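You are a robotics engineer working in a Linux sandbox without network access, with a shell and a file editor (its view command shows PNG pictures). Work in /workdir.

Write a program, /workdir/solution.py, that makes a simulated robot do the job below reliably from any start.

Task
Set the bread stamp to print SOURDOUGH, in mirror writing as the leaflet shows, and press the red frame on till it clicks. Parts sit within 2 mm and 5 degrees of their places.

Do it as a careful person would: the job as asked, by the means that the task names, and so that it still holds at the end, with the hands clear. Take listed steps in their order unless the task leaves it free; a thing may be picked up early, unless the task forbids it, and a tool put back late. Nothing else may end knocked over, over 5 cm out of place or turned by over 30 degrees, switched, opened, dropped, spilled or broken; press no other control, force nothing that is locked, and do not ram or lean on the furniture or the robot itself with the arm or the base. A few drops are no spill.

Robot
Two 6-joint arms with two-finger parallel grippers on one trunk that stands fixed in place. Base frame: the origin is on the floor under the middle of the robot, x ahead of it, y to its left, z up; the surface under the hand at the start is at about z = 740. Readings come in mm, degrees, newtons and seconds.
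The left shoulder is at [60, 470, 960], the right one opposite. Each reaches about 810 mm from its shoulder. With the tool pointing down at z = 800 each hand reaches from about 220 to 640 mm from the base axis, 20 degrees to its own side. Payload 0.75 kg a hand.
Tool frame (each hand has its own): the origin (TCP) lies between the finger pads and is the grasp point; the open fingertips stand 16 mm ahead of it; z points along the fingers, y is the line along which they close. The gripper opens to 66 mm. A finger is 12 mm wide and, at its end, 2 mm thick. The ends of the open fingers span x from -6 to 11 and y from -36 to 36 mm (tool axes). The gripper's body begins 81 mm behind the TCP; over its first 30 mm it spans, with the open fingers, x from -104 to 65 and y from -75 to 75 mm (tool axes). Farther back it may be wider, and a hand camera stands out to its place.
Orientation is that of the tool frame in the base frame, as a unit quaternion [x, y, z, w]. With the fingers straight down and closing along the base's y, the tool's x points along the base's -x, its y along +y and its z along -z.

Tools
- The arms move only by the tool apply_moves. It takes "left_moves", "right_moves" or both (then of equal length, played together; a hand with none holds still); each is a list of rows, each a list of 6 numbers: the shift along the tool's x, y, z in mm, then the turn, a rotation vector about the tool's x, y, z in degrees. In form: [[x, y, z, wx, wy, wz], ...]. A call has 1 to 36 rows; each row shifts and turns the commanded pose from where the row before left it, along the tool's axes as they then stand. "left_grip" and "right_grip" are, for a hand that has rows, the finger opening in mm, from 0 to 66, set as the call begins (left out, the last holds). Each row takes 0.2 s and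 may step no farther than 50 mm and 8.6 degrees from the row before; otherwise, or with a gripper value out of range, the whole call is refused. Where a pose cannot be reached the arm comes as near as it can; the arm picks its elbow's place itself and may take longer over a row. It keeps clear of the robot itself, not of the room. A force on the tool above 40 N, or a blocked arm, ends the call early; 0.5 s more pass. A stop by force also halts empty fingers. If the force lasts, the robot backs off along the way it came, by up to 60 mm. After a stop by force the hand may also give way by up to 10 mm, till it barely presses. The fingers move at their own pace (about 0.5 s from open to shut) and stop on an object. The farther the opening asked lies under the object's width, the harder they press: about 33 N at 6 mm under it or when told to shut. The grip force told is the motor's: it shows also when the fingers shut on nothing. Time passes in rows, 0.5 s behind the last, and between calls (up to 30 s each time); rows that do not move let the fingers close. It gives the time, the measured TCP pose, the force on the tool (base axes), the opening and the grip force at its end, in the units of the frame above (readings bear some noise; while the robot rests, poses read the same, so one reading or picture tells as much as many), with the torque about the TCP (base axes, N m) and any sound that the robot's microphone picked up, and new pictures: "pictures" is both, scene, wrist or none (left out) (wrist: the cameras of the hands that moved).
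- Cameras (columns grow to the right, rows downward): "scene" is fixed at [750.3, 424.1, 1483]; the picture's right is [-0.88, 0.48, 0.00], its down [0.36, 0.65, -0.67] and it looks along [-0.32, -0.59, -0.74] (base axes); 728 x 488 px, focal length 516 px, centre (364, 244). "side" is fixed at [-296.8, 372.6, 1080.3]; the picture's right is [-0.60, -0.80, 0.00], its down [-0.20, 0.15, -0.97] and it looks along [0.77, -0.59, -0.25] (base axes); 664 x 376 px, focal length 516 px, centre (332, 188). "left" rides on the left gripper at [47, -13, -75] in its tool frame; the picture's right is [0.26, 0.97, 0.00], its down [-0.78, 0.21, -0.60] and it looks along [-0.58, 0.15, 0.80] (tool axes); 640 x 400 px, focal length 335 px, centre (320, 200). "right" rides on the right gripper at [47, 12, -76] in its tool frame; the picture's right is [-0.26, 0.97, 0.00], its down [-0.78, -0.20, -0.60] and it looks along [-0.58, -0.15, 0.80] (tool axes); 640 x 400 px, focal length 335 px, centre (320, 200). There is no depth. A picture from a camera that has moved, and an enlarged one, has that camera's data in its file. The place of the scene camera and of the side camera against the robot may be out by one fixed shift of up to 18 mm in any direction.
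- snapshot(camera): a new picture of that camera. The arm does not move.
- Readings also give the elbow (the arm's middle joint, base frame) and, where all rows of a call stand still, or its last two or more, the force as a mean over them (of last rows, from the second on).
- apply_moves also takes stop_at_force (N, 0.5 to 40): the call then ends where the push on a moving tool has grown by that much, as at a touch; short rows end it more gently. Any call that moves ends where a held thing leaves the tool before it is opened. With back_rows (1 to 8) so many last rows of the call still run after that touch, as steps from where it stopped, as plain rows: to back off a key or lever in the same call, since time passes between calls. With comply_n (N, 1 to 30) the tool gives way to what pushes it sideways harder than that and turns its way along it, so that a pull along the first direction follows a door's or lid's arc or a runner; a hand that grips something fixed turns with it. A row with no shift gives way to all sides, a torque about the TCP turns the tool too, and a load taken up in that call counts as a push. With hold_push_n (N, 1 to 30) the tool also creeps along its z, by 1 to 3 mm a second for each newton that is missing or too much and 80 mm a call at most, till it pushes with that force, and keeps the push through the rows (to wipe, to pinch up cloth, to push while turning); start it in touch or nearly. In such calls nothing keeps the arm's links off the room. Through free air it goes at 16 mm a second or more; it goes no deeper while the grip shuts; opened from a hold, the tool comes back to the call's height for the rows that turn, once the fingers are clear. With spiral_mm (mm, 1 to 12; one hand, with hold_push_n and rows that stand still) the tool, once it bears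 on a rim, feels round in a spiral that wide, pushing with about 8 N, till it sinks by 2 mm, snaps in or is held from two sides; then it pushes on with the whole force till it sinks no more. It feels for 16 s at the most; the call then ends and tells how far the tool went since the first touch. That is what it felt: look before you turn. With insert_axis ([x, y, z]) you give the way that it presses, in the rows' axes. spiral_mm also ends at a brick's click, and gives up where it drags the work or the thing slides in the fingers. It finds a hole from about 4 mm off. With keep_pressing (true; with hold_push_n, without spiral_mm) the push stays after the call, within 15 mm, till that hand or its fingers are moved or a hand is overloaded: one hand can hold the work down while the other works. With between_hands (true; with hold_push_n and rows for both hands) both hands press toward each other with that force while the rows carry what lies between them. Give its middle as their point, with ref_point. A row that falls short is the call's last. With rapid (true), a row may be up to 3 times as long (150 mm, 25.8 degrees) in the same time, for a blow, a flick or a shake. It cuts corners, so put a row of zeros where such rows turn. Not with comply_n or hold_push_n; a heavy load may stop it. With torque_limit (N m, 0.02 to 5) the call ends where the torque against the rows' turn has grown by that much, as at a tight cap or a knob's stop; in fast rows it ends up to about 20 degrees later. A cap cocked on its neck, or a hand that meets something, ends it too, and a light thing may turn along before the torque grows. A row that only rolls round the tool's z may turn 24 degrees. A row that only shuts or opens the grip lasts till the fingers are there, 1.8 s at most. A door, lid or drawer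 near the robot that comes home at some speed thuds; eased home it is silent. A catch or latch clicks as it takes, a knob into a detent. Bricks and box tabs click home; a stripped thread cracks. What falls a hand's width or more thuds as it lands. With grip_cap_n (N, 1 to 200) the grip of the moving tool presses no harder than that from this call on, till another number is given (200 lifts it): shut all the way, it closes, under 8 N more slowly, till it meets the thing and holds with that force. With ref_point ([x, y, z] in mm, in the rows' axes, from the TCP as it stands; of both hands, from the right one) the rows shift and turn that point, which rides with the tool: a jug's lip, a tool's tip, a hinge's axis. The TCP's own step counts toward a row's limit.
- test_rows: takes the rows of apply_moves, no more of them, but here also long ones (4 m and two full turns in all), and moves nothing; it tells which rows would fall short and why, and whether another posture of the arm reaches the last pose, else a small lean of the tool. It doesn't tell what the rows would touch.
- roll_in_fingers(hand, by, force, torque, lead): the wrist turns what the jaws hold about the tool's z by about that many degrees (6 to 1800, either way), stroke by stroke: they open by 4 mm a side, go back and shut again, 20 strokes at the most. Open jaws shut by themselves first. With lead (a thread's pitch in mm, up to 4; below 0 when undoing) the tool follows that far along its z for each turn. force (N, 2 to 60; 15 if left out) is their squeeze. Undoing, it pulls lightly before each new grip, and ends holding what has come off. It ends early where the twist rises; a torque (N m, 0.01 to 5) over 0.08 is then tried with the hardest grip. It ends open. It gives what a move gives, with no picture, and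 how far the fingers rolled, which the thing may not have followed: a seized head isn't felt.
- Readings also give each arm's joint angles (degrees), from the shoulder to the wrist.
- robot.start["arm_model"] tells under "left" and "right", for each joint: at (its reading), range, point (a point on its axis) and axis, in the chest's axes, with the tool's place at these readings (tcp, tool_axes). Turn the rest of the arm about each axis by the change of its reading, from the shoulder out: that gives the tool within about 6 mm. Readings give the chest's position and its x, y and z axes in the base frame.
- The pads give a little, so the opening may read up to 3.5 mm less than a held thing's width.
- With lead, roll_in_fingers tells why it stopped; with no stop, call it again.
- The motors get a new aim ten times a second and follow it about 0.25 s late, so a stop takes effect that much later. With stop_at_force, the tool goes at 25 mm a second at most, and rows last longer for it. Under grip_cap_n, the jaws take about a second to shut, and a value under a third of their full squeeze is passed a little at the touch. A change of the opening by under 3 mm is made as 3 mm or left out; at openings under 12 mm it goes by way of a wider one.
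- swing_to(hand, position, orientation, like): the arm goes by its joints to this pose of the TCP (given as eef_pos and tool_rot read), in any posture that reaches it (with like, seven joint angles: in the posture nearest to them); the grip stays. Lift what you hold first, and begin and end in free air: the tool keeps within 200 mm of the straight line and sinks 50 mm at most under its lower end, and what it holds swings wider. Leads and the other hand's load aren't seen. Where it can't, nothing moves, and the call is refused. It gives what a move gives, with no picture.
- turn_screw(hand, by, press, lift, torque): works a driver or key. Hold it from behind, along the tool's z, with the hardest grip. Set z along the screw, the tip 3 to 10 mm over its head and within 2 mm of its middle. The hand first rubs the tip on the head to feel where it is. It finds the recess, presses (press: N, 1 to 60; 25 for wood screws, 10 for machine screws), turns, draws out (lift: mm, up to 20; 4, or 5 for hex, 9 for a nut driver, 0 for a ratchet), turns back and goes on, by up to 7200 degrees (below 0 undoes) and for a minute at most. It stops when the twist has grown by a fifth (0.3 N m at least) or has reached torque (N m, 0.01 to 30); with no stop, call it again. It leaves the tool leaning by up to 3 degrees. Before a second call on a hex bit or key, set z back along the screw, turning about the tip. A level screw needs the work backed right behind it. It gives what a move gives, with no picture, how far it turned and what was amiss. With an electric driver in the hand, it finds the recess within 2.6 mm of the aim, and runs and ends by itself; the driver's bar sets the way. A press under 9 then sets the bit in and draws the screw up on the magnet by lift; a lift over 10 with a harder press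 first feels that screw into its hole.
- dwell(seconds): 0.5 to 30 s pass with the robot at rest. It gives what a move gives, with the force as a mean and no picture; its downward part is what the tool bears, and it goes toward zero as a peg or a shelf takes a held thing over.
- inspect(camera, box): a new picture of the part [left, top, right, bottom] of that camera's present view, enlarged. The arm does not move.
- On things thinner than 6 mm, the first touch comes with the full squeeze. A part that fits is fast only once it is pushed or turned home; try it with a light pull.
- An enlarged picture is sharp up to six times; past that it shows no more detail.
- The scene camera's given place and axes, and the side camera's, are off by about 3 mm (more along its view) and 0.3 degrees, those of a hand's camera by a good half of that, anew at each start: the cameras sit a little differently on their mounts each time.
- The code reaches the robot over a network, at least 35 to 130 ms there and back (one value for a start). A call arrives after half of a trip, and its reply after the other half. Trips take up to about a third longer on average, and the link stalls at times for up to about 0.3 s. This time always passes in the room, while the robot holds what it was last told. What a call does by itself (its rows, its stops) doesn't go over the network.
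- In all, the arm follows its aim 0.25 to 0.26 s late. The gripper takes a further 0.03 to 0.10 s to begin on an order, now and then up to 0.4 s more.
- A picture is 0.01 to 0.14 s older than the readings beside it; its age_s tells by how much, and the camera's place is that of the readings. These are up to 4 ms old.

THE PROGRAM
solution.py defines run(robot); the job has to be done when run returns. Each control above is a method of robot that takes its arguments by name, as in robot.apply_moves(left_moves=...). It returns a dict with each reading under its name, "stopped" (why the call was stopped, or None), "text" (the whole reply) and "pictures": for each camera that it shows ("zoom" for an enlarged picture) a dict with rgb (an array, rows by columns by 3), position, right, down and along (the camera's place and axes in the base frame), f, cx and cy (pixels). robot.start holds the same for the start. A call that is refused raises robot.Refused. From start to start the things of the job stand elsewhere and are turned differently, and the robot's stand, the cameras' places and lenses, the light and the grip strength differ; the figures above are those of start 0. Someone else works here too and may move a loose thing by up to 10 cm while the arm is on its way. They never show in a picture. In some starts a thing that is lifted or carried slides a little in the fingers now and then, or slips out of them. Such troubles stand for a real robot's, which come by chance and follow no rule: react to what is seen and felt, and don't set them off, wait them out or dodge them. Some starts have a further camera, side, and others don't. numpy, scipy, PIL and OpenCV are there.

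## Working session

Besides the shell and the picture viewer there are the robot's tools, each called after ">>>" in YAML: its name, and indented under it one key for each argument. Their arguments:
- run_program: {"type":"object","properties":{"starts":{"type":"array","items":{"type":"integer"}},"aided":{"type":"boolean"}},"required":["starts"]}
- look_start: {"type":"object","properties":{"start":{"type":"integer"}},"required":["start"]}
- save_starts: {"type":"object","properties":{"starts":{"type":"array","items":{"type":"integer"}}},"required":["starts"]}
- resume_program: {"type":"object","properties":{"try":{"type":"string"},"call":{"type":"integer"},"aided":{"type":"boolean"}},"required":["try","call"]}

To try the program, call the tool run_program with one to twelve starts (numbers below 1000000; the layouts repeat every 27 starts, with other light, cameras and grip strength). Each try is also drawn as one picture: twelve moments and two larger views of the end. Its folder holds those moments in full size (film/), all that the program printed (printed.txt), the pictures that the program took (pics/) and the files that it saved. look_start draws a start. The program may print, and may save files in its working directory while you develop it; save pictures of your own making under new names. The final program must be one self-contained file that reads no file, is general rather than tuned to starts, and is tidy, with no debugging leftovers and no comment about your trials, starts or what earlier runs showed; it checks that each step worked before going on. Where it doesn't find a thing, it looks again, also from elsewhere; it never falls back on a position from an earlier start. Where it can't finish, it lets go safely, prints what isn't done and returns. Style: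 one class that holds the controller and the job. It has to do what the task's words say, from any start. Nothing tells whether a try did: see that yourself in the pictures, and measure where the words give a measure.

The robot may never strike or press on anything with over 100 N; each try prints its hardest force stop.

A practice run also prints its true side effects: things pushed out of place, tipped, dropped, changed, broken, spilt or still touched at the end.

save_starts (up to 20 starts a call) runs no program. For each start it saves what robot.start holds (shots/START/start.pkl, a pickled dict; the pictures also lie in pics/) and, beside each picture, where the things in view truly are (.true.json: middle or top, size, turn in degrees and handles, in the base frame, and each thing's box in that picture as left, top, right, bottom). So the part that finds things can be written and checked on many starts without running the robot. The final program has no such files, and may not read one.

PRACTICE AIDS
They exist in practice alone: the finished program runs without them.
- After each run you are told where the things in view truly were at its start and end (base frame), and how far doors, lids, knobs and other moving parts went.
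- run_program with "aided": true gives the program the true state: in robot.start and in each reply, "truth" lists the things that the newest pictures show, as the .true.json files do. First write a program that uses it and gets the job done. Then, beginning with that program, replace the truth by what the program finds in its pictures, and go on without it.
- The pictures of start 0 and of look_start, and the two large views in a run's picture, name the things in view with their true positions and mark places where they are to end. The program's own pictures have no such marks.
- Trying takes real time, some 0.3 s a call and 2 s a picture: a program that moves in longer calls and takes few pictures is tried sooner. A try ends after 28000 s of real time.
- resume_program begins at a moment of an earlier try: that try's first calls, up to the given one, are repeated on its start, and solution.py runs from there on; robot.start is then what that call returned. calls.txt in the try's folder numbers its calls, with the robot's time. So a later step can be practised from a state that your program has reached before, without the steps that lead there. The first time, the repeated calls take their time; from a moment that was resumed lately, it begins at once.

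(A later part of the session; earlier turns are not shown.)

View /workdir/runs/042_start5016/film.png

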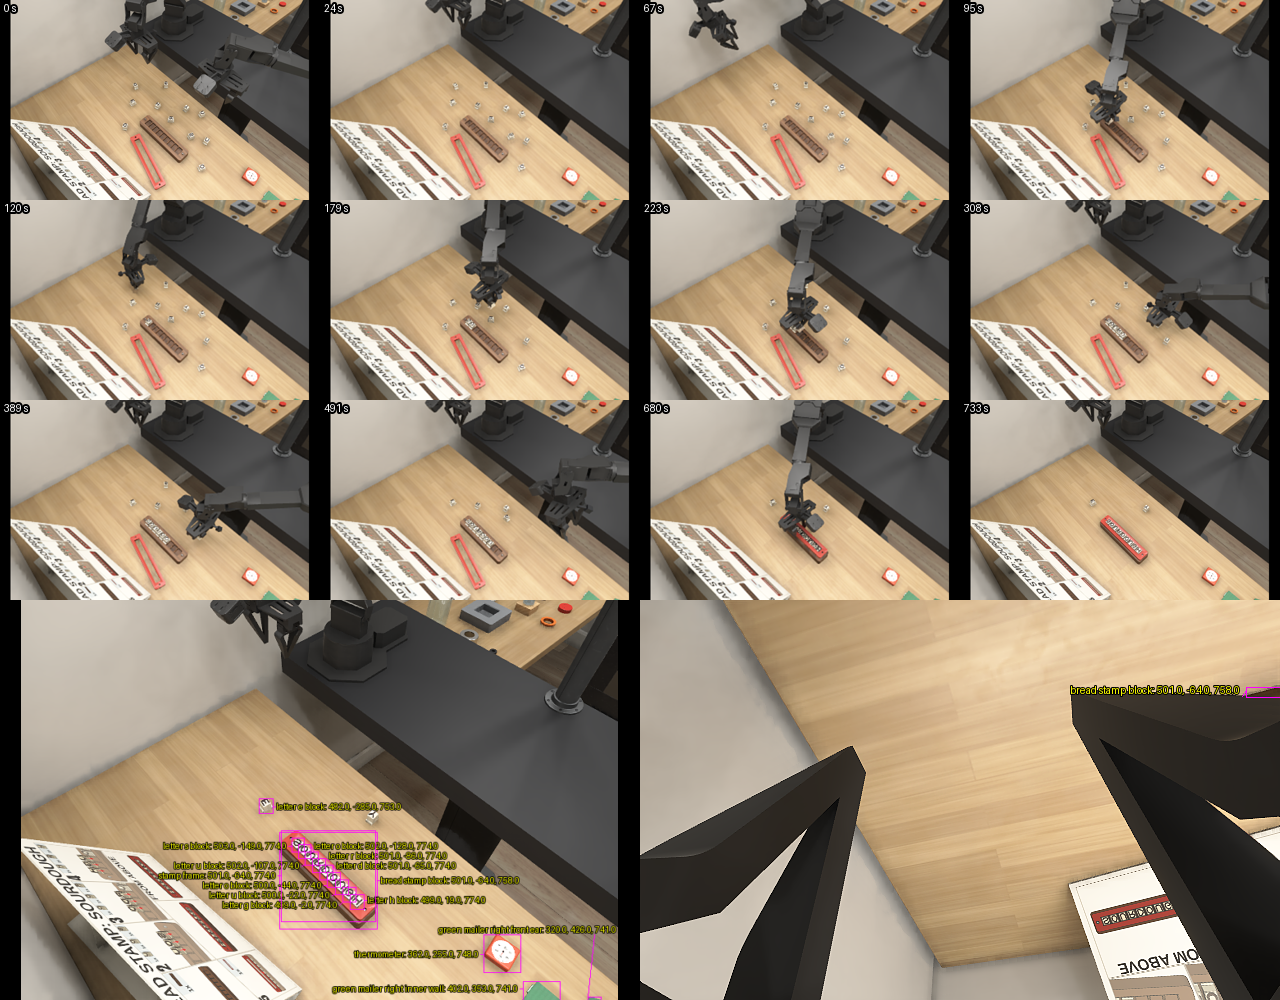

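```bash
cd /workdir && sed -n 420,900p solution.py
```

```text
                       [-grey, np.where(grey < 0, size, 0.3 * size), -red], size)
    left, middle, right = answer[:, :-2], answer[:, 1:-1], answer[:, 2:]
    peak = (middle > left) & (middle >= right) & (middle > 0) & in_picture(view, spots[:, 1:-1], 2)
    contrast = np.where(peak, middle / level[:, 1:-1], 0.0) ** 2
    strength = contrast / (contrast + np.where(kind == DARKER, 0.1, 0.06) ** 2)
    offset = steps[1:-1] + stride * 0.5 * (left - right) / np.minimum(left - 2 * middle + right, -1e-6)
    best = np.argsort(-contrast, axis=1)[:, :3 + int(reach)]
    pull = (normal @ [view["right"], view["down"]]
            - ((pixels - (view["cx"], view["cy"])) * normal).sum(1)[:, None] / view["f"] * view["along"])
    pull = pull @ pose[:3, :3]
    motion = np.c_[pull, np.radians(np.cross(rows[:, :3] - pivot, pull))]
    return (rows, motion, np.take_along_axis(offset, best, 1) * pixel_mm[:, None],
            np.take_along_axis(strength, best, 1), pixel_mm)


def fit_part(view, edges, pose, pivot, doubt, reaches, blockers=()):
    """Move a part's pose till its edges lie on a picture's edges.

    doubt is how far off the given pose may be (mm, degrees); reaches are the search widths of the
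    rounds. Gives the pose, the share of the visible edge samples that were found, and those samples
    with how well each was found.
    """
    first, pivot = pose, np.array(pivot, float)
    prior = 1 / np.repeat(doubt, 3) ** 2
    chance = np.random.default_rng(0)
    for round_, reach in enumerate(reaches):
        found = edge_candidates(view, pose, edges(carry(inv(pose), view["position"])), pivot, reach, blockers)
        if found is None:
            return first, 0.0, np.zeros((0, 11))
        rows, motion, offset, strength, pixel_mm = found
        so_far = twist(inv(first @ shift(*pivot)) @ pose @ shift(*pivot))
        sharp = np.maximum(0.8 * pixel_mm, 0.12)
        tries = np.zeros((40 if round_ == 0 else 8 if reach > 1 else 1, 6))
        tries[1:, :3] = chance.uniform(-0.8, 0.8, (len(tries) - 1, 3)) * reach * (1, 1, 0.3)
        tries[1:, 5] = chance.uniform(-0.5, 0.5, len(tries) - 1) * min(doubt[1], reach)
        for slack in np.geomspace(0.35 * reach, 0.1, 9):
            width = np.maximum(sharp, slack)
            miss = offset - (tries @ motion.T)[..., None]
            vote = strength * np.exp(-0.5 * (miss / width[:, None]) ** 2)
            share = vote / (vote.sum(2, keepdims=True) + 0.15) / (9 * width[:, None] ** 2)
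            normal = (share.sum(2)[:, None] * motion.T) @ motion + np.diag(prior)
            wish = (share * miss).sum(2) @ motion - prior * (so_far + tries)
            tries += np.linalg.solve(normal, wish[..., None])[..., 0]
        miss = offset - (tries @ motion.T)[..., None]
        hits = (strength * np.exp(-0.5 * (miss / (sharp[:, None] + 0.05 * reach)) ** 2)).max(2)
        best = np.argmax(hits.sum(1) - 2 * ((so_far + tries) ** 2) @ prior)
        pose = pose @ shift(*pivot) @ untwist(tries[best]) @ shift(*-pivot)
    return pose, hits[best].mean(), np.c_[rows, hits[best]]


def evidence(fit):
    """How much speaks for a fit: edges that were found count for it, those that were not against it."""
    return (fit[2][:, 10] - 0.45).sum()


def letter_scores(samples):
    """How well the glyph of each pocket's letter was found among the stamp's edge samples."""
    glyphs = samples[samples[:, 2] > BODY[2] - POCKET_DEPTH - 0.1]
    pockets = len(WORD) // 2 - np.round(glyphs[:, 0] / PITCH).astype(int)
    return np.bincount(pockets, glyphs[:, 10], len(WORD)) / np.maximum(np.bincount(pockets, None, len(WORD)), 8)


def locate_slab(view, edges, guess, pivot, blockers=()):
    """The pose of the block or the frame from a rough guess, or None. Since they look much the same
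    all along, the fit has to beat those that lie farther on."""
    fits = []
    for across, along in itertools.product((0, -10, 10, -20, 20), (0, -10, 10)):
        fits.append(fit_part(view, edges, guess @ shift(along, across), pivot, (12, 4), (11, 4, 1.5, 0.8), blockers))
        if fits[-1][1] > 0.65 and evidence(fits[-1]) > 15:
            break
    nearest = max(fits, key=evidence)[0]
    fits = [fit_part(view, edges, nearest @ shift(k * PITCH / 3), pivot, (4, 1), (4, 1.5, 0.8), blockers)
            for k in range(-9, 10)]
    best = max(fits, key=evidence)
    second = max((fit for fit in fits if norm((fit[0] - best[0])[:3, 3]) > PITCH / 2), key=evidence, default=best)
    return best[0] if best[1] > 0.55 and evidence(best) > max(10, evidence(second) + 5) else None


def fit_frame(view, guess, pivot, doubt, blockers=()):
    """The pose of the frame from a good guess, and its score. Only an end tells where it is along its length."""
    fits = [fit_part(view, frame_edges, guess @ shift(along), pivot, doubt, (5, 2, 0.8), blockers)
            for along in (0, -7, 7, -14, 14)]
    return max(fits, key=lambda fit: fit[1] + 0.04 * (fit is fits[0]))[:2]


def locate_fallen_frame(view, guess, pivot):
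    """The pose of a frame that may lie on other things or stand on its edge, from a rough guess, or None.
    The side that faces the camera counts as its top."""
    middle = shift(z=FRAME[2] / 2)
    leans = [*itertools.product((0, -30, 30), (0, -14, 14)), *itertools.product((-90, -60, 60, 90), [0])]
    starts = [guess @ middle @ turn(roll, pitch) @ inv(middle) for roll, pitch in leans]
    fits = [fit_part(view, frame_edges, start, pivot, (25, 12), (14, 8, 4, 1.5, 0.8))
            for start in starts if carry(inv(start), view["position"])[2] > 0]
    return locate_slab(view, frame_edges, max(fits, key=evidence)[0], pivot)


def shows_underside(view, pose):
    """Whether a close picture of an end of the frame shows the side on which its holes are countersunk."""
    def outline(eye):
        rows = frame_edges(eye)
        return rows[(np.abs(rows[:, :2]) > np.subtract(FRAME[:2], 3.0)).any(1)]

    pose, outline_score, _ = fit_part(view, outline, pose, (0, 0, 0), (1.0, 0.7), (2, 0.8))
    _, score, samples = fit_part(view, lambda eye: FRAME_HOLES, pose, (0, 0, 0), (0.15, 0.02), (0.5,))
    return outline_score > 0.8 and len(samples) > 0 and score < 0.35


def moved_view(pose, view):
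    """The same picture with its camera carried by a pose."""
    axes = {name: pose[:3, :3] @ view[name] for name in ("right", "down", "along")}
    return {**view, **axes, "position": carry(pose, view["position"])}


def zoom_box(view, pixels):
    """A part of the picture that has its shape and holds these pixels."""
    size = np.array(view["rgb"].shape[1::-1])
    low, high = np.clip(pixels.min(0), 0, size), np.clip(pixels.max(0), 0, size)
    span = size * np.clip(((high - low) / size).max(), 1 / 5, 1)
    corner = np.clip((low + high - span) / 2, 0, size - span)
    return [int(value) for value in np.r_[corner, corner + span].round()]

# ---------------------------------------------------------------- the arm and its gripper

UPPER_ARM, FOREARM, HAND = 305.9, 300.0, 199.7
DOWN = turn(y=180)
# Joints: yaw, shoulder (from upright), elbow, forearm roll, wrist pitch, wrist spin.
JOINT_LOW = np.array([-120.0, -60.0, 14.0, -150.0, 15.0, -170.0])
JOINT_HIGH = np.array([120.0, 79.0, 150.0, 150.0, 122.0, 170.0])
JOINT_EASE = np.array([20.0, 12.0, 25.0, 50.0, 22.0, 15.0])      # a joint nearer to its end than this is strained

# Corners of a finger in the tool frame; y counts outward from its pad.
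FINGER = np.array([(-5, 0, 17), (6, 0, 17), (-5, 2, 17), (6, 2, 17), (15.4, 0, -35), (19, 19, -37), (-20, 0, -62),
                   (-20, 19, -62)], float)
KNUCKLE = np.array([(15.4, 5, -35), (19, 19, -37), (24, 5, -43), (24, 26, -43), (24, 5, -58), (24, 26, -58),
                    (-17, 5, -46), (-17, 26, -58)], float)


def tool_pose(joints, shoulder):
    yaw, lift, bend, roll, pitch, spin = joints
    return (shift(*shoulder) @ turn(z=yaw) @ turn(y=lift) @ shift(z=UPPER_ARM) @ turn(y=bend) @ shift(z=FOREARM)
            @ turn(z=roll) @ turn(y=pitch) @ turn(z=spin) @ shift(z=HAND))


def lag(angles, ways):
    """How far the joints come to rest from their aims, by weight and by friction against their ways."""
    load = np.sin(np.radians(angles[1]))
    sag = np.array([0.0, 0.33 + 1.2 * load, 0.55, 0.0, 0.0, 0.0])
    return sag - ways * np.array([0.22, 0.36 + 0.58 * load, 0.4, 0.2, 0.1, 0.3])


def joint_angles(poses, shoulder):
    """Joint angles for one tool pose or many; out of reach, the elbow comes out straight."""
    x, y, z = np.moveaxis(poses[..., :3, 3] - HAND * poses[..., :3, 2] - shoulder, -1, 0)
    yaw, out = np.arctan2(y, x), np.hypot(x, y)
    bend = np.arccos(np.clip((out ** 2 + z ** 2 - UPPER_ARM ** 2 - FOREARM ** 2) / (2 * UPPER_ARM * FOREARM), -1, 1))
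    lift = np.arctan2(out, z) - np.arctan2(FOREARM * np.sin(bend), UPPER_ARM + FOREARM * np.cos(bend))
    level, slope = np.sin(lift + bend), np.cos(lift + bend)
    forearm = np.stack([np.cos(yaw) * slope, np.sin(yaw) * slope, -level, -np.sin(yaw), np.cos(yaw), 0 * yaw,
                        np.cos(yaw) * level, np.sin(yaw) * level, slope], -1)
    wrist = forearm.reshape(*yaw.shape, 3, 3) @ poses[..., :3, :3]
    roll = np.arctan2(wrist[..., 1, 2], wrist[..., 0, 2])
    spin = np.arctan2(wrist[..., 2, 1], -wrist[..., 2, 0])
    return np.degrees(np.stack([yaw, lift, bend, roll, np.arccos(np.clip(wrist[..., 2, 2], -1, 1)), spin], -1))


def nudged(angles, goal, shoulder):
    """Joint angles that take the fingertips to the place and heading of a nearby pose while the two
    stickiest joints, yaw and elbow, stay as they are. The tool leans a little for it."""
    def miss(trial):
        pose = tool_pose(trial, shoulder)
        return np.r_[carry(pose, 22 * UP) - carry(goal, 22 * UP), twist(pose @ inv(goal))[5]]

    ways = np.eye(6)[[1, 3, 4, 5]]
    for _ in range(2):
        slopes = np.array([miss(angles + 0.1 * way) - miss(angles) for way in ways]).T / 0.1
        angles = angles - np.linalg.lstsq(slopes, miss(angles), rcond=1e-3)[0] @ ways
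    return angles


def between(start, end, step=45.0, angle=8.0):
    """Poses along the straight way from start to end, without start."""
    way = end[:3, 3] - start[:3, 3]
    spin = twist(inv(start) @ end)[3:]
    count = max(1, int(np.ceil(max(norm(way) / step, norm(spin) / angle))))
    return [shift(*way * part) @ start @ turn(*spin * part) for part in np.arange(1, count + 1) / count]


def finger_corners(corners, width):
    return [(corners + (0, width / 2, 0)) * (1, side, 1) for side in (-1, 1)]


def finger_shapes(width):
    return finger_corners(FINGER, width) + finger_corners(KNUCKLE, width)


def solids(pose, shapes, margin):
    """Convex solids, given by their corners in a pose's frame, as things that block the view."""
    return [(planes(carry(pose, corners)), margin) for corners in shapes]


HANDS = ("left", "right")
TRAVEL_Z = TABLE_Z + 110
SETTLING_ROWS = 2


def strain(poses, shoulder):
    """How awkward poses are for an arm; endless where it cannot take them."""
    angles = joint_angles(poses, shoulder)
    room = np.minimum(angles - JOINT_LOW, JOINT_HIGH - angles)
    return np.where((room > 0).all(-1), (np.clip(1 - room / JOINT_EASE, 0, 1) ** 2).sum(-1), np.inf)

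# ---------------------------------------------------------------- finding things in pictures

CELL = 4.0
MAP_LOW = np.array([240.0, -700.0])
MAP_SHAPE = (140, 270)


def table_grid(height, step=CELL):
    """Points over the whole table map, at a height above the table; rows run along x."""
    cells = np.indices(np.multiply(MAP_SHAPE, CELL / step).astype(int)).transpose(1, 2, 0)
    return np.dstack([MAP_LOW + (cells + 0.5) * step, np.full(cells.shape[:2], TABLE_Z + height)])


def map_values(table_map, points):
    cells = np.clip(((points[..., :2] - MAP_LOW) / CELL).astype(int), 0, np.subtract(MAP_SHAPE, 1))
    return table_map[cells[..., 0], cells[..., 1]]


def clear_mask(view, shapes, border=5):
    """Where a picture is not covered by these solids."""
    mask = np.ones(view["rgb"].shape[:2], np.uint8)
    for corners in shapes:
        cv2.fillConvexPoly(mask, cv2.convexHull(project(view, corners)[0].astype(np.int32)), 0)
    return ndimage.minimum_filter(mask, 2 * border + 1)


def shows(view, points, steepest=62.0, border=2):
    """Which points a picture shows, from no flatter than this angle off the upright."""
    pixels = project(view, points)[0]
    sight = view["position"] - points
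    inside = in_picture(view, pixels, border) & (sight[..., 2] > np.cos(np.radians(steepest)) * norm(sight))
    columns, rows = np.where(inside[..., None], pixels, 0).astype(int).T
    return inside & (view["clear"][rows, columns].T > 0)


def sampled(view, points, blur=0.0):
    """The colours that a picture shows at base-frame points."""
    image = view["rgb"].astype(np.float32)
    return colours_at(cv2.GaussianBlur(image, (0, 0), blur) if blur else image, project(view, points)[0])


def tints(view, height):
    """Map of how much redder and how much more saturated than the table a picture is, and where it can tell."""
    points = table_grid(height)
    shown = shows(view, points)
    red, green, blue = np.log(sampled(view, points, 1.0) + 4).transpose(2, 0, 1)
    redness, saturation = red - green - 0.57 * (green - blue), red - blue
    middle = shown & (np.abs(points[..., 0] - 450) < 190) & (np.abs(points[..., 1] + 150) < 450)
    if middle.sum() < 200:
        return redness, saturation, shown & False
    wood = middle & (saturation > np.percentile(saturation[middle], 25)) & (green > np.percentile(green[middle], 20))
    return redness - np.median(redness[wood]), saturation - np.median(saturation[wood]), shown


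def bare_table(view):
    """Map of where a picture shows bare table (1), something else (-1) or nothing (0)."""
    redness, saturation, shown = tints(view, 0.0)
    return shown * np.where((np.abs(redness) < 0.07) & (np.abs(saturation) < 0.2), 1, -1)


def slab_guesses(view, name, height, filled=False):
    """Rough poses of the block or the frame at a height above the table, from where a picture shows
    its colour. The middle of a block that has letters in it may have any colour."""
    half_x, half_y, _ = BLOCK if name == "block" else FRAME
    window = WINDOW if name == "frame" else (WINDOW[0], MOUTH[1]) if filled else (0, 0)
    redness, _, shown = tints(view, height + FRAME[2] * (name == "frame") - 2)
    share = np.clip((redness - 0.04) / 0.08, 0, 1) * (redness < 0.55) if name == "block" else redness > 0.55
    votes = np.float32(shown * (2.0 * share - 0.7))
    x, y = (np.indices((71, 71)) - 35) * CELL
    best = np.full(MAP_SHAPE, -np.inf)
    angles = np.zeros(MAP_SHAPE)
    for angle in np.arange(-180, 0, 4.0):
        along, across = np.abs(np.tensordot(turn(z=-angle)[:2, :2], [x, y], 1))
        outer = np.clip(0.5 - np.maximum(along - half_x, across - half_y) / CELL, 0, 1)
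        solid = outer * np.clip(0.5 + np.maximum(along - window[0], across - window[1]) / CELL, 0, 1)
        around = (np.maximum(along - half_x, across - half_y) < 10) - (solid if name == "frame" else outer)
        score = cv2.filter2D(votes, -1, np.float32((solid - 0.5 * around) / solid.sum()),
                             borderType=cv2.BORDER_CONSTANT)
        angles[score > best] = angle
        best = np.maximum(best, score)
    peaks = np.argwhere((best == ndimage.maximum_filter(best, 15)) & (best > 0.45))
    peaks = sorted(map(tuple, peaks), key=lambda cell: -best[cell])[:3]
    return [shift(*table_grid(height)[cell]) @ turn(z=angles[cell]) for cell in peaks]


def red_bars(view):
    """Level poses along whatever long red things a picture shows."""
    redness, _, shown = tints(view, FRAME[1])
    red = shown & (redness > 0.55)
    labels, count = ndimage.label(ndimage.binary_dilation(red, iterations=2))
    bars = [cv2.minAreaRect(np.float32(table_grid(0.0)[red & (labels == k + 1), :2])) for k in range(count)]
    return [shift(*middle, TABLE_Z + FRAME[1] - FRAME[2] / 2) @ turn(z=angle + 90 * np.argmax(sides))
            for middle, sides, angle in bars if max(sides) > 1.2 * FRAME[0]]


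GLYPH_STEP = 0.75
GLYPH_HALF = 16


def glyph_patterns():
    """Every glyph at every ten degrees, as zero-mean patterns with the masks of their faces."""
    x, y = (np.indices((2 * GLYPH_HALF + 1,) * 2).reshape(2, -1) - GLYPH_HALF) * GLYPH_STEP
    labels, patterns, masks = [], [], []
    for letter, (field, _, _) in OUTLINES.items():
        for angle in range(0, 180 if letter in SYMMETRIC else 360, 10):
            u, v = turn(z=-angle)[:2, :2] @ [x, y]
            mask = (np.abs(u) < BODY[0] - 0.3) & (np.abs(v) < BODY[1] - 0.3)
            distance = ndimage.map_coordinates(field, (np.array([v, u]) + 10) * len(field) / 20, order=1)
            pattern = np.clip(distance - 0.2, -0.9, 0.9)
            pattern = mask * (pattern - pattern[mask].mean())
            labels.append((letter, angle))
            patterns.append(pattern / norm(pattern))
            masks.append(mask)
    return labels, np.array(patterns, np.float32), np.array(masks, np.float32)


GLYPH_LABELS, GLYPH_PATTERNS, GLYPH_MASKS = glyph_patterns()


def glyph_matches(view, pose, span, letters=GLYPHS):
    """How well each glyph matches near a letter's pose: (likeness, letter, pose), the best first."""
    count = int(span / GLYPH_STEP)
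    x, y = (np.indices((2 * (count + GLYPH_HALF) + 1,) * 2) - count - GLYPH_HALF) * GLYPH_STEP
    points = carry(pose, np.dstack([x, y, np.full(x.shape, GLYPH_TOP - 1.3)]))
    pixels_per_step = GLYPH_STEP * view["f"] / project(view, pose[:3, 3])[1]
    grey = np.sqrt(sampled(view, points, 0.4 * pixels_per_step).mean(2))
    windows = np.lib.stride_tricks.sliding_window_view(grey - grey.mean(), (2 * GLYPH_HALF + 1,) * 2)
    windows = windows.reshape(-1, GLYPH_PATTERNS.shape[1])
    chosen = [k for k, (letter, _) in enumerate(GLYPH_LABELS) if letter in letters]
    masks = GLYPH_MASKS[chosen]
    spread = windows ** 2 @ masks.T - (windows @ masks.T) ** 2 / masks.sum(1)
    likeness = windows @ GLYPH_PATTERNS[chosen].T / np.sqrt(np.maximum(spread, 0) + 0.05 * masks.sum(1))
    best = {}
    for k in np.argsort(likeness.max(0)):
        letter, angle = GLYPH_LABELS[chosen[k]]
        place = (np.array(divmod(likeness[:, k].argmax(), 2 * count + 1)) - count) * GLYPH_STEP
        best[letter] = likeness[:, k].max(), letter, pose @ shift(*place) @ turn(z=angle)
    return sorted(best.values(), key=lambda match: -match[0])


def dark_spots(view):
    """Places on the table where a picture shows small dark marks at the height of the glyphs."""
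    points = table_grid(GLYPH_TOP - 1.3, 1.0)
    grey = sampled(view, points).mean(2) + 5
    shown = shows(view, points[2::4, 2::4])
    darkness = 1 - grey / cv2.morphologyEx(grey, cv2.MORPH_CLOSE, np.ones((11, 11), np.uint8))
    darkness = cv2.GaussianBlur(darkness, (0, 0), 4.5)[2::4, 2::4]
    peaks = (darkness == ndimage.maximum_filter(darkness, 5)) & (darkness > 0.1)
    return table_grid(0.0)[peaks & ndimage.binary_erosion(shown)]


def fit_letter(view, letter, pose, doubt, reaches, blockers=()):
    return fit_part(view, lambda eye: letter_edges(letter, eye), pose, (0, 0, 22), doubt, reaches, blockers)[:2]


def read_letter(view, pose, span, letters=GLYPHS):
    """The letter that stands near a pose, as (letter, pose), or None."""
    matches = glyph_matches(view, pose, span, letters)
    fits = []
    for likeness, letter, guess in matches[:3]:
        if likeness < max(0.45, matches[0][0] - 0.12):
            break
        # A round glyph seen at a slant tells little of its heading.
        for angle in (0, 30, -30, 60, -60, 90) if letter == "O" else (0, 20, -20):
            fitted, score = fit_letter(view, letter, guess @ turn(z=angle), (10, 5), (3, 1.5, 1.0, 0.5))
            fits.append((score + likeness, score, letter, fitted))
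            if score > 0.7:
                break
    _, score, letter, fitted = max(fits, key=lambda fit: fit[0], default=(0, 0, None, None))
    return (letter, fitted) if score > 0.55 else None

# ---------------------------------------------------------------- grasps and room for the hand

PAD = 11.0                          # the middle of the pads' hold, along the tool's z
HOVER = 55.0
RELAY_COST = 0.7                    # what it costs to set a part down on the way and take it anew
MOST_STEPS, MOST_SETBACKS = 90, 12
PLATFORM_X, PLATFORM_Z = 190.0, 836.0       # the robot's own deck


def grasp_pose(lowest, spin, tilt, along=0.0):
    """A tool pose in a part's frame, with the fingertips' lowest corner at a given height."""
    height = lowest + 6 * np.cos(np.radians(tilt)) + 5.5 * abs(np.sin(np.radians(tilt)))
    return shift(along, 0, height) @ turn(z=spin) @ DOWN @ turn(y=tilt) @ shift(z=-PAD)


def grasp_set(lowest, *families):
    """Grasps for all the (spins, tilts, places) given, with how unwelcome each is: leaning, askew or off the middle."""
    choices = [choice for family in families for choice in itertools.product(*family)]
    costs = [0.5 * (tilt / 30) ** 2 + (wrap(spin, 90) / 25) ** 2 + (place / 90) ** 2 for spin, tilt, place in choices]
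    return np.array([grasp_pose(lowest, *choice) for choice in choices]), np.array(costs)


ASKEW = [quarter + off for quarter in range(0, 360, 90) for off in (-24, -12, 0, 12, 24)]
END_BAR = (FRAME[0] + WINDOW[0]) / 2
# For each kind of part: the grasps that it can be fitted with, and those that will do to move it.
FITTING = {"letter": grasp_set(11.5, ((0, 180), range(-30, 31, 5), [0])),
           "frame": grasp_set(2.5, ((0, 180), range(-25, 1, 5), range(-15, 16, 15)))}
MOVING = {"letter": grasp_set(11.5, (ASKEW, range(-49, 50, 7), [0])),
          "frame": grasp_set(2.5, ((0, 180), range(-42, 43, 7), range(-90, 91, 18)),
                             ((90, 270), range(-42, 43, 7), (-END_BAR, END_BAR)))}
# The frame is turned over by an end, which the hand takes at a slant and swings across till it stands on its edge.
TURNING = grasp_set(2.5, ((90, 270), [38], (-END_BAR, END_BAR)))
ON_EDGE = [shift(0, side * FRAME[1], FRAME[1]) @ turn(x=side * 92) for side in (-1, 1)]
# The frame is pressed with the open fingertips on its two rails.
PRESSES = grasp_set(FRAME[2] + 1, ((0, 180), range(-25, 11, 5), [0]))
BOXES = {                           # the room that a part takes up
    "letter": [FOOT_BOX, box((-BODY[0], BODY[0]), (-BODY[1], BODY[1]), (0, GLYPH_TOP))],
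    "block": [box((-BLOCK[0], BLOCK[0]), (-BLOCK[1], BLOCK[1]), (-BLOCK[2], 0)),
              box((-PIN[0] - 3, PIN[0] + 3), (-3, 3), (0, PIN[2]))],
    "frame": [box((-FRAME[0], FRAME[0]), (-FRAME[1], FRAME[1]), (0, FRAME[2]))],
}
SHAPES = {                          # what a carried part hides
    "letter": BOXES["letter"],
    "frame": [box(*bar, (0, FRAME[2])) * (side, side, 1) for side in (-1, 1)
              for bar in [((-FRAME[0], FRAME[0]), (WINDOW[1], FRAME[1])),
                          ((WINDOW[0], FRAME[0]), (-FRAME[1], FRAME[1]))]],
}


def stamp_shapes(count):
    """The block and the row of so many letters in it."""
    ends = pocket_x(count - 1) - BODY[0], pocket_x(0) + BODY[0]
    row = box(ends, (-BODY[1], BODY[1]), (0, GLYPH_TOP - POCKET_DEPTH))
    return BOXES["block"][:1] + [row] * (count > 0)


def kind_of(part):
    return "letter" if part["name"] in GLYPHS else part["name"]


def shell(corners, step):
    """Points along all the lines between some corners."""
    lines = [np.linspace(a, b, int(norm(b - a) / step) + 2) for a, b in itertools.combinations(corners, 2)]
    return np.unique((np.vstack(lines) * 2 / step).round(), axis=0) * step / 2


GRIPPER_BODY = np.vstack([shell(box((-104, 65), (-75, 75), (-81, -81)), 16),
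                          shell(box((-104, 65), (-75, 75), (-170, -170)), 40),
                          shell(box((30, 65), (-32, 32), (-68, -68)), 16)])
FINGER_SHELL = np.vstack([shell(FINGER, 4), KNUCKLE])


def distance_to(points, parts):
    """How far each point is from the nearest of some parts."""
    nearest = np.full(points.shape[:-1], 200.0)
    for part in parts:
        local = carry(inv(part["pose"]), points)
        for corners in BOXES[kind_of(part)]:
            beyond = np.maximum(corners.min(0) - local, local - corners.max(0))
            nearest = np.minimum(nearest, norm(np.maximum(beyond, 0)) + np.minimum(beyond.max(-1), 0))
    return nearest


def span_of(part, grasp):
    """How wide a part is between the fingers."""
    if part["name"] == "frame" and abs(grasp[0, 1]) > 0.9:
        return FRAME[0] - WINDOW[0]
    return np.ptp(BOXES[kind_of(part)][-1] @ grasp[:3, 1])


def opening_for(part, grasp):
    return span_of(part, grasp) + 13


def keep_out_heights(views, parts):
    """Heights over the table map that the hand must stay above, for all but the job's own parts.
    Whatever is not bare table is taken to rise steeply from its edge, as the leaflet does."""
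    seen = np.array([bare_table(view) for view in views])
    points = table_grid(5.0)
```

```bash
cd /workdir && sed -n 900,1320p solution.py
```

```text
    points = table_grid(5.0)
    bare = (seen > 0).any(0)
    unknown = ~bare & (distance_to(points, parts) > 24) & (points[..., 0] > 262)
    unknown &= (seen < 0).any(0) | (points[..., 0] > 640)
    unknown = ndimage.binary_opening(unknown, np.ones((4, 4)))
    heights = np.where(ndimage.binary_dilation(unknown), 22 + 2.2 * CELL * ndimage.distance_transform_edt(unknown), 0)
    wall = ((seen < 0).any(0) & ~bare).sum(0) > 2 * bare.sum(0) + 5
    heights[:, :max(np.flatnonzero(wall[:40]), default=15) + 1] = 1000
    return TABLE_Z + heights


def same_letter(one, other):
    """Whether two sightings from different places are of the same letter."""
    apart = norm(one["pose"][:2, 3] - other["pose"][:2, 3])
    turned = abs(wrap(heading(one["pose"]) - heading(other["pose"]), 180 if one["name"] in SYMMETRIC else 360))
    return apart < 8 or (one["name"] == other["name"] and apart < 45 and turned < 14)

# ---------------------------------------------------------------- the controller and the job

class StampSetter:
    """A step that does not work raises RuntimeError; the job then goes on from what can be seen."""

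    def __init__(self, robot):
        self.robot = robot
        self.clicked = False
        self.note(robot.start)
        chest = shift(*self.state["chest position"])
        self.shoulder = {hand: carry(chest, robot.start["arm_model"][hand]["point"][1]) for hand in HANDS}
        self.aim = {hand: self.reading[hand] for hand in HANDS}
        self.busy = set(HANDS)          # hands that are over the work
        # What the pictures have shown of each hand's true lean and height against its readings.
        self.tip = {hand: np.eye(4) for hand in HANDS}
        self.rise = {hand: 0.0 for hand in HANDS}
        self.camera = {hand: moved_view(inv(self.reading[hand]), robot.start["pictures"][hand]) for hand in HANDS}
        self.letters = []               # the loose ones
        self.spares = []                # the letters that the word does not need, as they first stood
        self.unchecked = []             # those of them that a falling part may have hit
        self.block = self.frame = None
        self.seated = ""                # the letters in the block
        self.doubted = set()            # the pockets of those that have yet to be seen sitting well
        self.framed = False             # whether the frame lies round them
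        self.upside_down = False        # whether the frame has been seen to be
        self.load = None                # the part in a hand
        self.missing = None             # a part that was not where it should be
        self.failures = []              # hands and grasps that have not worked for the part in question
        self.keep_out = np.full(MAP_SHAPE, TABLE_Z)

    # ------------------------------------------------------------ where the hands are

    def note(self, reply):
        """Take in the readings and the sounds of a reply."""
        self.state = reply
        self.clicked |= re.search("heard:.*(snap|click)", reply.get("text", "")) is not None
        self.reading = {hand: shift(*reply[hand + "_eef_pos"]) for hand in HANDS}
        for hand, pose in self.reading.items():
            pose[:3, :3] = Rotation.from_quat(reply[hand + "_tool_rot"]).as_matrix()

    def correction(self, hand, at):
        """What takes a pose of a hand from how it is read to how it truly is."""
        return shift(*at[:3, 3] + UP * self.rise[hand]) @ self.tip[hand] @ shift(*-at[:3, 3])

    def pose(self, hand):
        return self.correction(hand, self.reading[hand]) @ self.reading[hand]

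    def width(self, hand):
        return self.state[hand + "_width"]

    def holds(self, hand):
        return self.load is not None and self.load["hand"] == hand

    def joints_for(self, hand, pose):
        """The joint angles at which the tool truly has this pose."""
        read = inv(self.tip[hand]) @ pose
        read[:3, 3] = pose[:3, 3] - UP * self.rise[hand]
        return joint_angles(read, self.shoulder[hand])

    def levelling(self, hand, seen, height, trust=1.0):
        """The turn about the TCP and the rise that bring a part level, at this height above the table."""
        tcp = self.pose(hand)[:3, 3]
        axis = np.cross(seen[:3, 2], UP)
        upright = shift(*tcp) @ turn(*axis / max(norm(axis), 1e-9) * lean(seen) * trust) @ shift(*-tcp)
        return shift(z=(TABLE_Z + height - (upright @ seen)[2, 3]) * trust) @ upright

    def is_level(self, hand, seen, height, slack=28.0):
        """Whether a part lies level at this height, as far as a hand's own error lets it tell."""
        tool = self.pose(hand)
        return lean(seen) < 12 and abs((self.levelling(hand, seen, height) @ tool - tool)[2, 3]) < slack

    def level(self, hand, seen, height, trust=1.0):
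        """Learn a hand's error from a part that truly lies level at this height above the table.
        Gives the change that this makes to all that the hand sees from here."""
        tool, change = self.pose(hand), self.levelling(hand, seen, height, trust)
        self.tip[hand] = turn(*twist(change)[3:]) @ self.tip[hand]
        self.rise[hand] += (change @ tool - tool)[2, 3]
        return change

    # ------------------------------------------------------------ moving

    def play(self, hand, aims, grip=None, **options):
        """Send the motors' aim through these poses."""
        poses = [self.aim[hand]]
        for aim in aims:
            poses += between(poses[-1], aim)
        poses += poses[-1:] * SETTLING_ROWS
        rows = [twist(inv(before) @ after).tolist() for before, after in zip(poses, poses[1:])]
        if grip is not None:
            options[hand + "_grip"] = float(grip)
        for first in range(0, len(rows), 36):
            self.note(self.robot.apply_moves(**{hand + "_moves": rows[first:first + 36]}, **options))
            self.aim[hand] = poses[min(first + 36, len(rows))]
            if self.state["stopped"]:
                self.aim[hand] = self.reading[hand]
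                raise RuntimeError(f"the {hand} arm was stopped: {self.state['stopped']}")

    def anchor(self, hand):
        """Give the motors an aim that is known exactly; rows only ever change it, and their errors add up."""
        angles = joint_angles(self.reading[hand], self.shoulder[hand])
        aim = tool_pose(angles - lag(angles, 0), self.shoulder[hand])
        orientation = Rotation.from_matrix(aim[:3, :3]).as_quat()
        try:
            self.note(self.robot.swing_to(hand=hand, position=aim[:3, 3].tolist(), orientation=orientation.tolist(),
                                          like=list(self.state[hand + "_joint angles"])))
        except self.robot.Refused:
            return
        self.aim[hand] = aim

    def follow(self, hand, path, grip=None, **options):
        """Lead the joints along a path of angles, aiming ahead by what friction and weight hold back."""
        before, aims = joint_angles(self.reading[hand], self.shoulder[hand]), []
        for angles in path:
            aims.append(tool_pose(angles - lag(angles, np.clip((angles - before) / 0.1, -1, 1)), self.shoulder[hand]))
            before = angles
        self.play(hand, aims, grip, **options)

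    def move(self, hand, *goals, step=40.0, **options):
        """Take the tool through the goals in straight lines."""
        poses = [self.pose(hand)]
        for goal in goals:
            poses += between(poses[-1], goal, step, 7.0)
        self.follow(hand, [self.joints_for(hand, pose) for pose in poses[1:]], **options)

    def nudge(self, hand, *goals, step=4.0, **options):
        """A short and exact move, mostly up or down."""
        shoulder = self.shoulder[hand]
        poses, path = [self.pose(hand)], [joint_angles(self.reading[hand], shoulder)]
        for goal in goals:
            poses += between(poses[-1], goal, step, 7.0)
        for pose in poses[1:]:
            path.append(nudged(path[-1], tool_pose(self.joints_for(hand, pose), shoulder), shoulder))
        self.follow(hand, path[1:], **options)

    def wiggle(self, hand, radius):
        """Rub the load round in a shrinking circle with the wrist, keeping the push on it."""
        centre, aims = joint_angles(self.aim[hand], self.shoulder[hand]), []
        pitch = np.radians(centre[4])
        for k, size in enumerate(np.linspace(np.degrees(radius / HAND), 0, 15)):
            roll, nod = size * np.sin(k) / np.sin(pitch), size * np.cos(k)
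            aims.append(tool_pose(centre + (0, 0, 0, roll, nod, -roll * np.cos(pitch)), self.shoulder[hand]))
        self.play(hand, aims)

    def headroom(self, hand, tool):
        """How far the hand and its load pass over the work and the things round it."""
        points = [GRIPPER_BODY, np.array([[0, 0, 17]])]
        if self.holds(hand):
            points.append(carry(self.load["grip"], BOXES[kind_of(self.load)][0]))
        points = carry(tool, np.vstack(points))
        return (points[:, 2] - np.maximum(map_values(self.keep_out, points), TABLE_Z + STAMP_HEIGHT)).min()

    def travel(self, hand, goal, grip=None):
        """Rise clear of the work, swing over by the joints and come down at the goal."""
        for other in self.busy - {hand}:
            self.park(other)
        self.busy.add(hand)
        self.anchor(hand)
        start = self.pose(hand)
        ends = [shift(z=max(0.0, TRAVEL_Z - pose[2, 3])) @ pose for pose in (start, goal)]
        first, last = (self.joints_for(hand, pose) for pose in ends)
        path = [self.joints_for(hand, pose) for pose in between(start, ends[0], 35.0)]
        parts = np.linspace(0, 1, 121)
        poses = [tool_pose(first + (last - first) * part, self.shoulder[hand]) for part in parts]
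        heights = np.linspace(poses[0][2, 3], poses[-1][2, 3], len(parts))
        poses = [shift(z=height - pose[2, 3]) @ pose for pose, height in zip(poses, heights)]
        lifts = ndimage.maximum_filter1d([np.clip(20 - self.headroom(hand, pose), 0, 80) for pose in poses], 15)
        poses = [shift(z=lift) @ pose for pose, lift in zip(poses, lifts)]
        latest = poses[0]
        for pose, following in zip(poses[1:], poses[2:]):
            gap = twist(inv(latest) @ following)
            if norm(gap[:3]) > 40 or norm(gap[3:]) > 7.5:
                path.append(joint_angles(pose, self.shoulder[hand]))
                latest = pose
        path.append(last)
        path += [self.joints_for(hand, pose) for pose in between(ends[1], goal, 25.0)]
        self.follow(hand, path, grip)

    def park(self, hand):
        """Take a hand away to its own side."""
        others, self.busy = self.busy - {hand}, set()
        self.travel(hand, shift(*self.shoulder[hand] + (260, -0.1 * self.shoulder[hand][1], 60)) @ DOWN)
        self.busy = others

    def set_grip(self, hand, opening, **options):
        self.play(hand, [self.aim[hand]], opening, **options)

    # ------------------------------------------------------------ looking

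    def view(self, hand, points=None):
        """A picture from a hand's camera, enlarged round the given points."""
        if points is None:
            picture = self.robot.snapshot(camera=hand)["pictures"][hand]
        else:
            camera = moved_view(self.pose(hand), self.camera[hand])
            area = zoom_box(camera, project(camera, points)[0])
            picture = self.robot.inspect(camera=hand, box=area)["pictures"]["zoom"]
        view = moved_view(self.correction(hand, self.reading[hand]), picture)
        view["fingers"] = solids(self.pose(hand), finger_shapes(self.width(hand)), 1.5)
        view["clear"] = clear_mask(view, [carry(self.pose(hand), corners) for corners in self.in_view(hand)])
        return view

    def in_view(self, hand, opening=None):
        """The fingers and what they hold, as solids in the tool frame."""
        held = SHAPES[kind_of(self.load)] if self.holds(hand) else []
        return finger_shapes(opening or self.width(hand)) + [carry(self.load["grip"], corners) for corners in held]

    def vantages(self, hand, above, points, opening=None):
        """Three poses round a given one from which a hand sees much of some points, the best first."""
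        camera = {**self.camera[hand], "clear": clear_mask(self.camera[hand], self.in_view(hand, opening), 12)}
        offsets = np.array(list(itertools.product(range(-100, 101, 20), range(-100, 101, 20), (0, 30, 60))))
        poses = np.array([shift(*offset) @ above for offset in offsets])
        costs = strain(poses, self.shoulder[hand]) / 4 + norm(offsets) / 400
        costs -= [shows(moved_view(pose, camera), points, 55, 15).mean() for pose in poses]
        chosen = []
        for pose in poses[np.argsort(costs)[:np.isfinite(costs).sum()]]:
            if len(chosen) < 3 and all(norm((pose - other)[:3, 3]) > 55 for other in chosen):
                chosen += [pose] * bool(self.headroom(hand, pose) > 15)
        return chosen or [above]

    def outlooks(self, hand):
        """High poses from which a hand looks down on the table: (hand, pose, opening, map of what it sees)."""
        opening = None if self.holds(hand) else 66
        camera = {**self.camera[hand], "clear": clear_mask(self.camera[hand], self.in_view(hand, opening), 20)}
        points = table_grid(GLYPH_TOP, 4 * CELL)
        for x, y, angle in itertools.product(range(300, 561, 65), range(-480, 321, 80), range(0, 360, 30)):
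            pose = shift(x, y, TABLE_Z + 240) @ turn(z=angle) @ DOWN @ turn(y=22)
            if strain(pose, self.shoulder[hand]) < 0.2:
                yield hand, pose, opening, shows(moved_view(pose, camera), points, 45, 25)

    def look_around(self, near=None, most=14):
        """Look over the table, first near a place and where it has not been seen. Yields the hand,
        its picture and the share of the table that has been seen."""
        outlooks = [outlook for hand in HANDS for outlook in self.outlooks(hand)]
        points = table_grid(0.0, 4 * CELL)
        interest = np.where((points[..., 0] < 670) & (np.abs(points[..., 1] + 160) < 390), 1.0, 0.2)
        if near is not None:
            interest *= 0.002 + np.exp(-(norm(points[..., :2] - near[:2]) / 130) ** 4)
        whole = interest.sum()

        def worth(outlook):
            hand, pose, _, sees = outlook
            swing = np.abs(self.joints_for(hand, pose) - self.joints_for(hand, self.pose(hand))).max()
            return interest[sees].sum() / (1 + swing / 500 + 0.3 * (hand not in self.busy))

        for _ in range(most):
            hand, pose, opening, sees = outlooks.pop(np.argmax([worth(outlook) for outlook in outlooks]))
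            self.travel(hand, pose, opening)
            interest[sees] *= 0.05 if near is None else 0.2
            yield hand, self.scan(hand), 1 - interest.sum() / whole

    def scan(self, hand):
        """Take in the letters that a hand sees from where it is. Gives its picture."""
        view = self.view(hand)
        bare = ndimage.uniform_filter((bare_table(view) >= 0).astype(float), 17)
        guesses = [glyph_matches(view, shift(*spot), 8)[0] for spot in dark_spots(view) if map_values(bare, spot) > 0.4]
        change, fresh = np.eye(4), []
        for likeness, _, guess in sorted(guesses, key=lambda match: -match[0]):
            guess = change @ guess
            if likeness < 0.68:
                break
            found = read_letter(self.view(hand, carry(guess, GLYPH_BOX * 2)), guess, 4)
            if found and self.is_level(hand, found[1], 0.0, 14.0):
                step = self.level(hand, found[1], 0.0, 1 / (len(fresh) + 1))
                change = step @ change
                fresh = [{"name": name, "pose": step @ pose}
                         for name, pose in [(each["name"], each["pose"]) for each in fresh] + [found]]
        for letter in fresh:
            self.letters = [other for other in self.letters if not same_letter(letter, other)]
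        self.letters += [{"name": letter["name"], "pose": flat(letter["pose"])} for letter in fresh]
        return moved_view(change, view)

    def block_model(self, eye):
        return stamp_edges(eye, self.seated)

    def blockers(self):
        """What the carried part hides."""
        return solids(self.load_pose(), SHAPES[kind_of(self.load)], 1.5) if self.load else []

    def block_guesses(self, view):
        """Rough poses of the block, which keeps the way round that it had."""
        guesses = slab_guesses(view, "frame" if self.framed else "block", BLOCK[2], bool(self.seated))
        return [facing(guess, self.block["pose"]) if self.block else guess for guess in guesses]

    def find_slab(self, hand, view, name):
        """The block or the frame on the table, in a picture from high up, or None."""
        edges, height = (self.block_model, BLOCK[2]) if name == "block" else (frame_edges, 0.0)
        for guess in self.block_guesses(view) if name == "block" else slab_guesses(view, name, height):
            pose = locate_slab(view, edges, guess, (0, 0, 0), self.blockers())
            if pose is not None and self.is_level(hand, pose, height):
                return {"name": name, "pose": flat(self.levelling(hand, pose, height) @ pose, height)}
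        return None

    def find_fallen_frame(self, hand, view):
        """The frame, however it lies, in a picture from high up, or None. The block in the same picture
        tells how the two lie to each other."""
        for guess in red_bars(view):
            pose = locate_fallen_frame(view, guess, (0, 0, 0))
            if pose is None or map_values(self.keep_out, pose[:3, 3]) > TABLE_Z + 60:
                continue
            blockers = solids(pose, SHAPES["frame"], 1.5)
            block = locate_slab(view, self.block_model, self.block["pose"], (0, 0, 0), blockers)
            if block is not None and self.is_level(hand, block, BLOCK[2]):
                change = self.level(hand, block, BLOCK[2])
                self.block["pose"], pose = flat(change @ block, BLOCK[2]), change @ pose
            return {"name": "frame", "pose": pose, "fallen": True}
        return None

    def loose(self, name):
        return [letter for letter in self.letters if letter["name"] == name]

    def seek(self, name, near=None):
        """Search till the block, the frame or one more of a letter has turned up."""
        known = len(self.loose(name))
        for hand, view, _ in self.look_around(near):
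            if name == "block" and (found := self.find_slab(hand, view, name)):
                self.block = found
            elif name == "frame" and (found := self.find_fallen_frame(hand, view)):
                self.frame = found
            elif len(self.loose(name)) <= known:
                continue
            return
        raise RuntimeError(f"the {name} cannot be found")

    def survey(self):
        """Find all the parts, and map what else is on the table."""
        views = []
        for hand, view, covered in self.look_around():
            views.append(view)
            self.block = self.block or self.find_slab(hand, view, "block")
            self.frame = self.frame or self.find_slab(hand, view, "frame")
            if covered > 0.85 and self.block and self.frame and all(
                    len(self.loose(name)) >= WORD.count(name) for name in WORD):
                break
        self.keep_out = keep_out_heights(views, self.parts())
        self.spares = [dict(letter) for letter in self.letters if letter["name"] not in WORD]
        if self.block is None:
            raise RuntimeError("the block cannot be found")

    # ------------------------------------------------------------ planning

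    def parts(self, *but):
        """All known parts that are not in a hand, without the given ones."""
        seated = [{"name": name, "pose": self.block["pose"] @ pocket_pose(index)}
                  for index, name in enumerate(self.seated)]
        return [part for part in self.letters + seated + [self.block, self.frame]
                if part and not any(part is other for other in but)]

    def crowding(self, tool, opening, parts, fingertips=True):
        """How tight a place is for the hand; endless where it would touch something."""
        fingers = np.vstack(finger_corners(FINGER_SHELL[fingertips | (FINGER_SHELL[:, 2] < -15)], opening))
        fingers, body = carry(tool, fingers), carry(tool, GRIPPER_BODY)
        floors = [map_values(self.keep_out, points) for points in (fingers, body)]
        floors[1] = np.where(body[:, 0] < PLATFORM_X, PLATFORM_Z, floors[1])
        room = min(distance_to(fingers, parts).min(),
                   np.where(floors[0] > TABLE_Z, fingers[:, 2] - floors[0], np.inf).min(),
                   0.4 * distance_to(body, parts).min(),
                   0.4 * (body[:, 2] - floors[1]).min())
        return 2 * max(0.0, 1 - room / 10) ** 2 if room > 1.5 else np.inf

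    def reach_costs(self, hand, poses, grasps):
        """The strain of taking parts at these poses with these grasps, from above."""
        tools = np.asarray(poses)[:, None] @ grasps
        return np.maximum(strain(tools, self.shoulder[hand]), strain(shift(z=HOVER) @ tools, self.shoulder[hand]))

    def easiest(self, pose, grasps):
        """The hand and the grasp that come most easily to a part at this pose."""
        grasps, costs = grasps
        costs = [costs + self.reach_costs(hand, [pose], grasps)[0] + 0.2 * (hand not in self.busy) for hand in HANDS]
        side, choice = np.unravel_index(np.argmin(costs), np.shape(costs))
        return HANDS[side], grasps[choice]

    def misgivings(self, hand, grasp):
        """What speaks against a grasp, since ones like it have failed."""
        return sum(0.25 * np.exp(-(norm(twist(inv(grasp) @ other)) / 15) ** 2)
                   for failed, other in self.failures if failed == hand)

    def plan(self, part, grasps, places, place_costs, fitting):
        """The best hand, grasp and place to take a part to, as (cost, hand, grasp, place)."""
        grasps, grasp_costs = grasps
        others = self.parts(part)
        takings = [(cost + self.misgivings(hand, grasp), hand, grasp) for hand in HANDS
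                   for cost, grasp in zip(self.reach_costs(hand, [part["pose"]], grasps)[0] + grasp_costs, grasps)]
        best = np.inf, None, None, None
        for cost, hand, grasp in sorted(takings, key=lambda taking: taking[0]):
            if cost + min(place_costs, default=np.inf) >= best[0]:
                break
            opening = opening_for(part, grasp)
            costs = cost + self.reach_costs(hand, places, grasp[None])[:, 0] + place_costs
            if costs.min() < best[0]:
                costs += self.crowding(part["pose"] @ grasp, opening, others)
            for k in np.argsort(costs)[:12]:
                if costs[k] < best[0]:
                    costs[k] += self.crowding(places[k] @ grasp, opening, others, not fitting)
                if costs[k] < best[0]:
                    best = costs[k], hand, grasp, places[k]
        return best

    def free_places(self, part):
        """Poses on bare table with room all round a part."""
        spots = table_grid(0.0, 6 * CELL).reshape(-1, 3)
        spots = spots[(spots[:, 0] > 285) & (spots[:, 0] < 600) & (np.abs(spots[:, 1] + 130) < 400)]
        places = np.array([shift(*spot) @ turn(z=angle) for spot in spots for angle in range(0, 360, 30)])
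        outline = shell(BOXES[kind_of(part)][0] * (1, 1, 0), 24 if kind_of(part) == "letter" else 40)
        points = outline @ np.swapaxes(places[:, :3, :3], 1, 2) + places[:, None, :3, 3]
```

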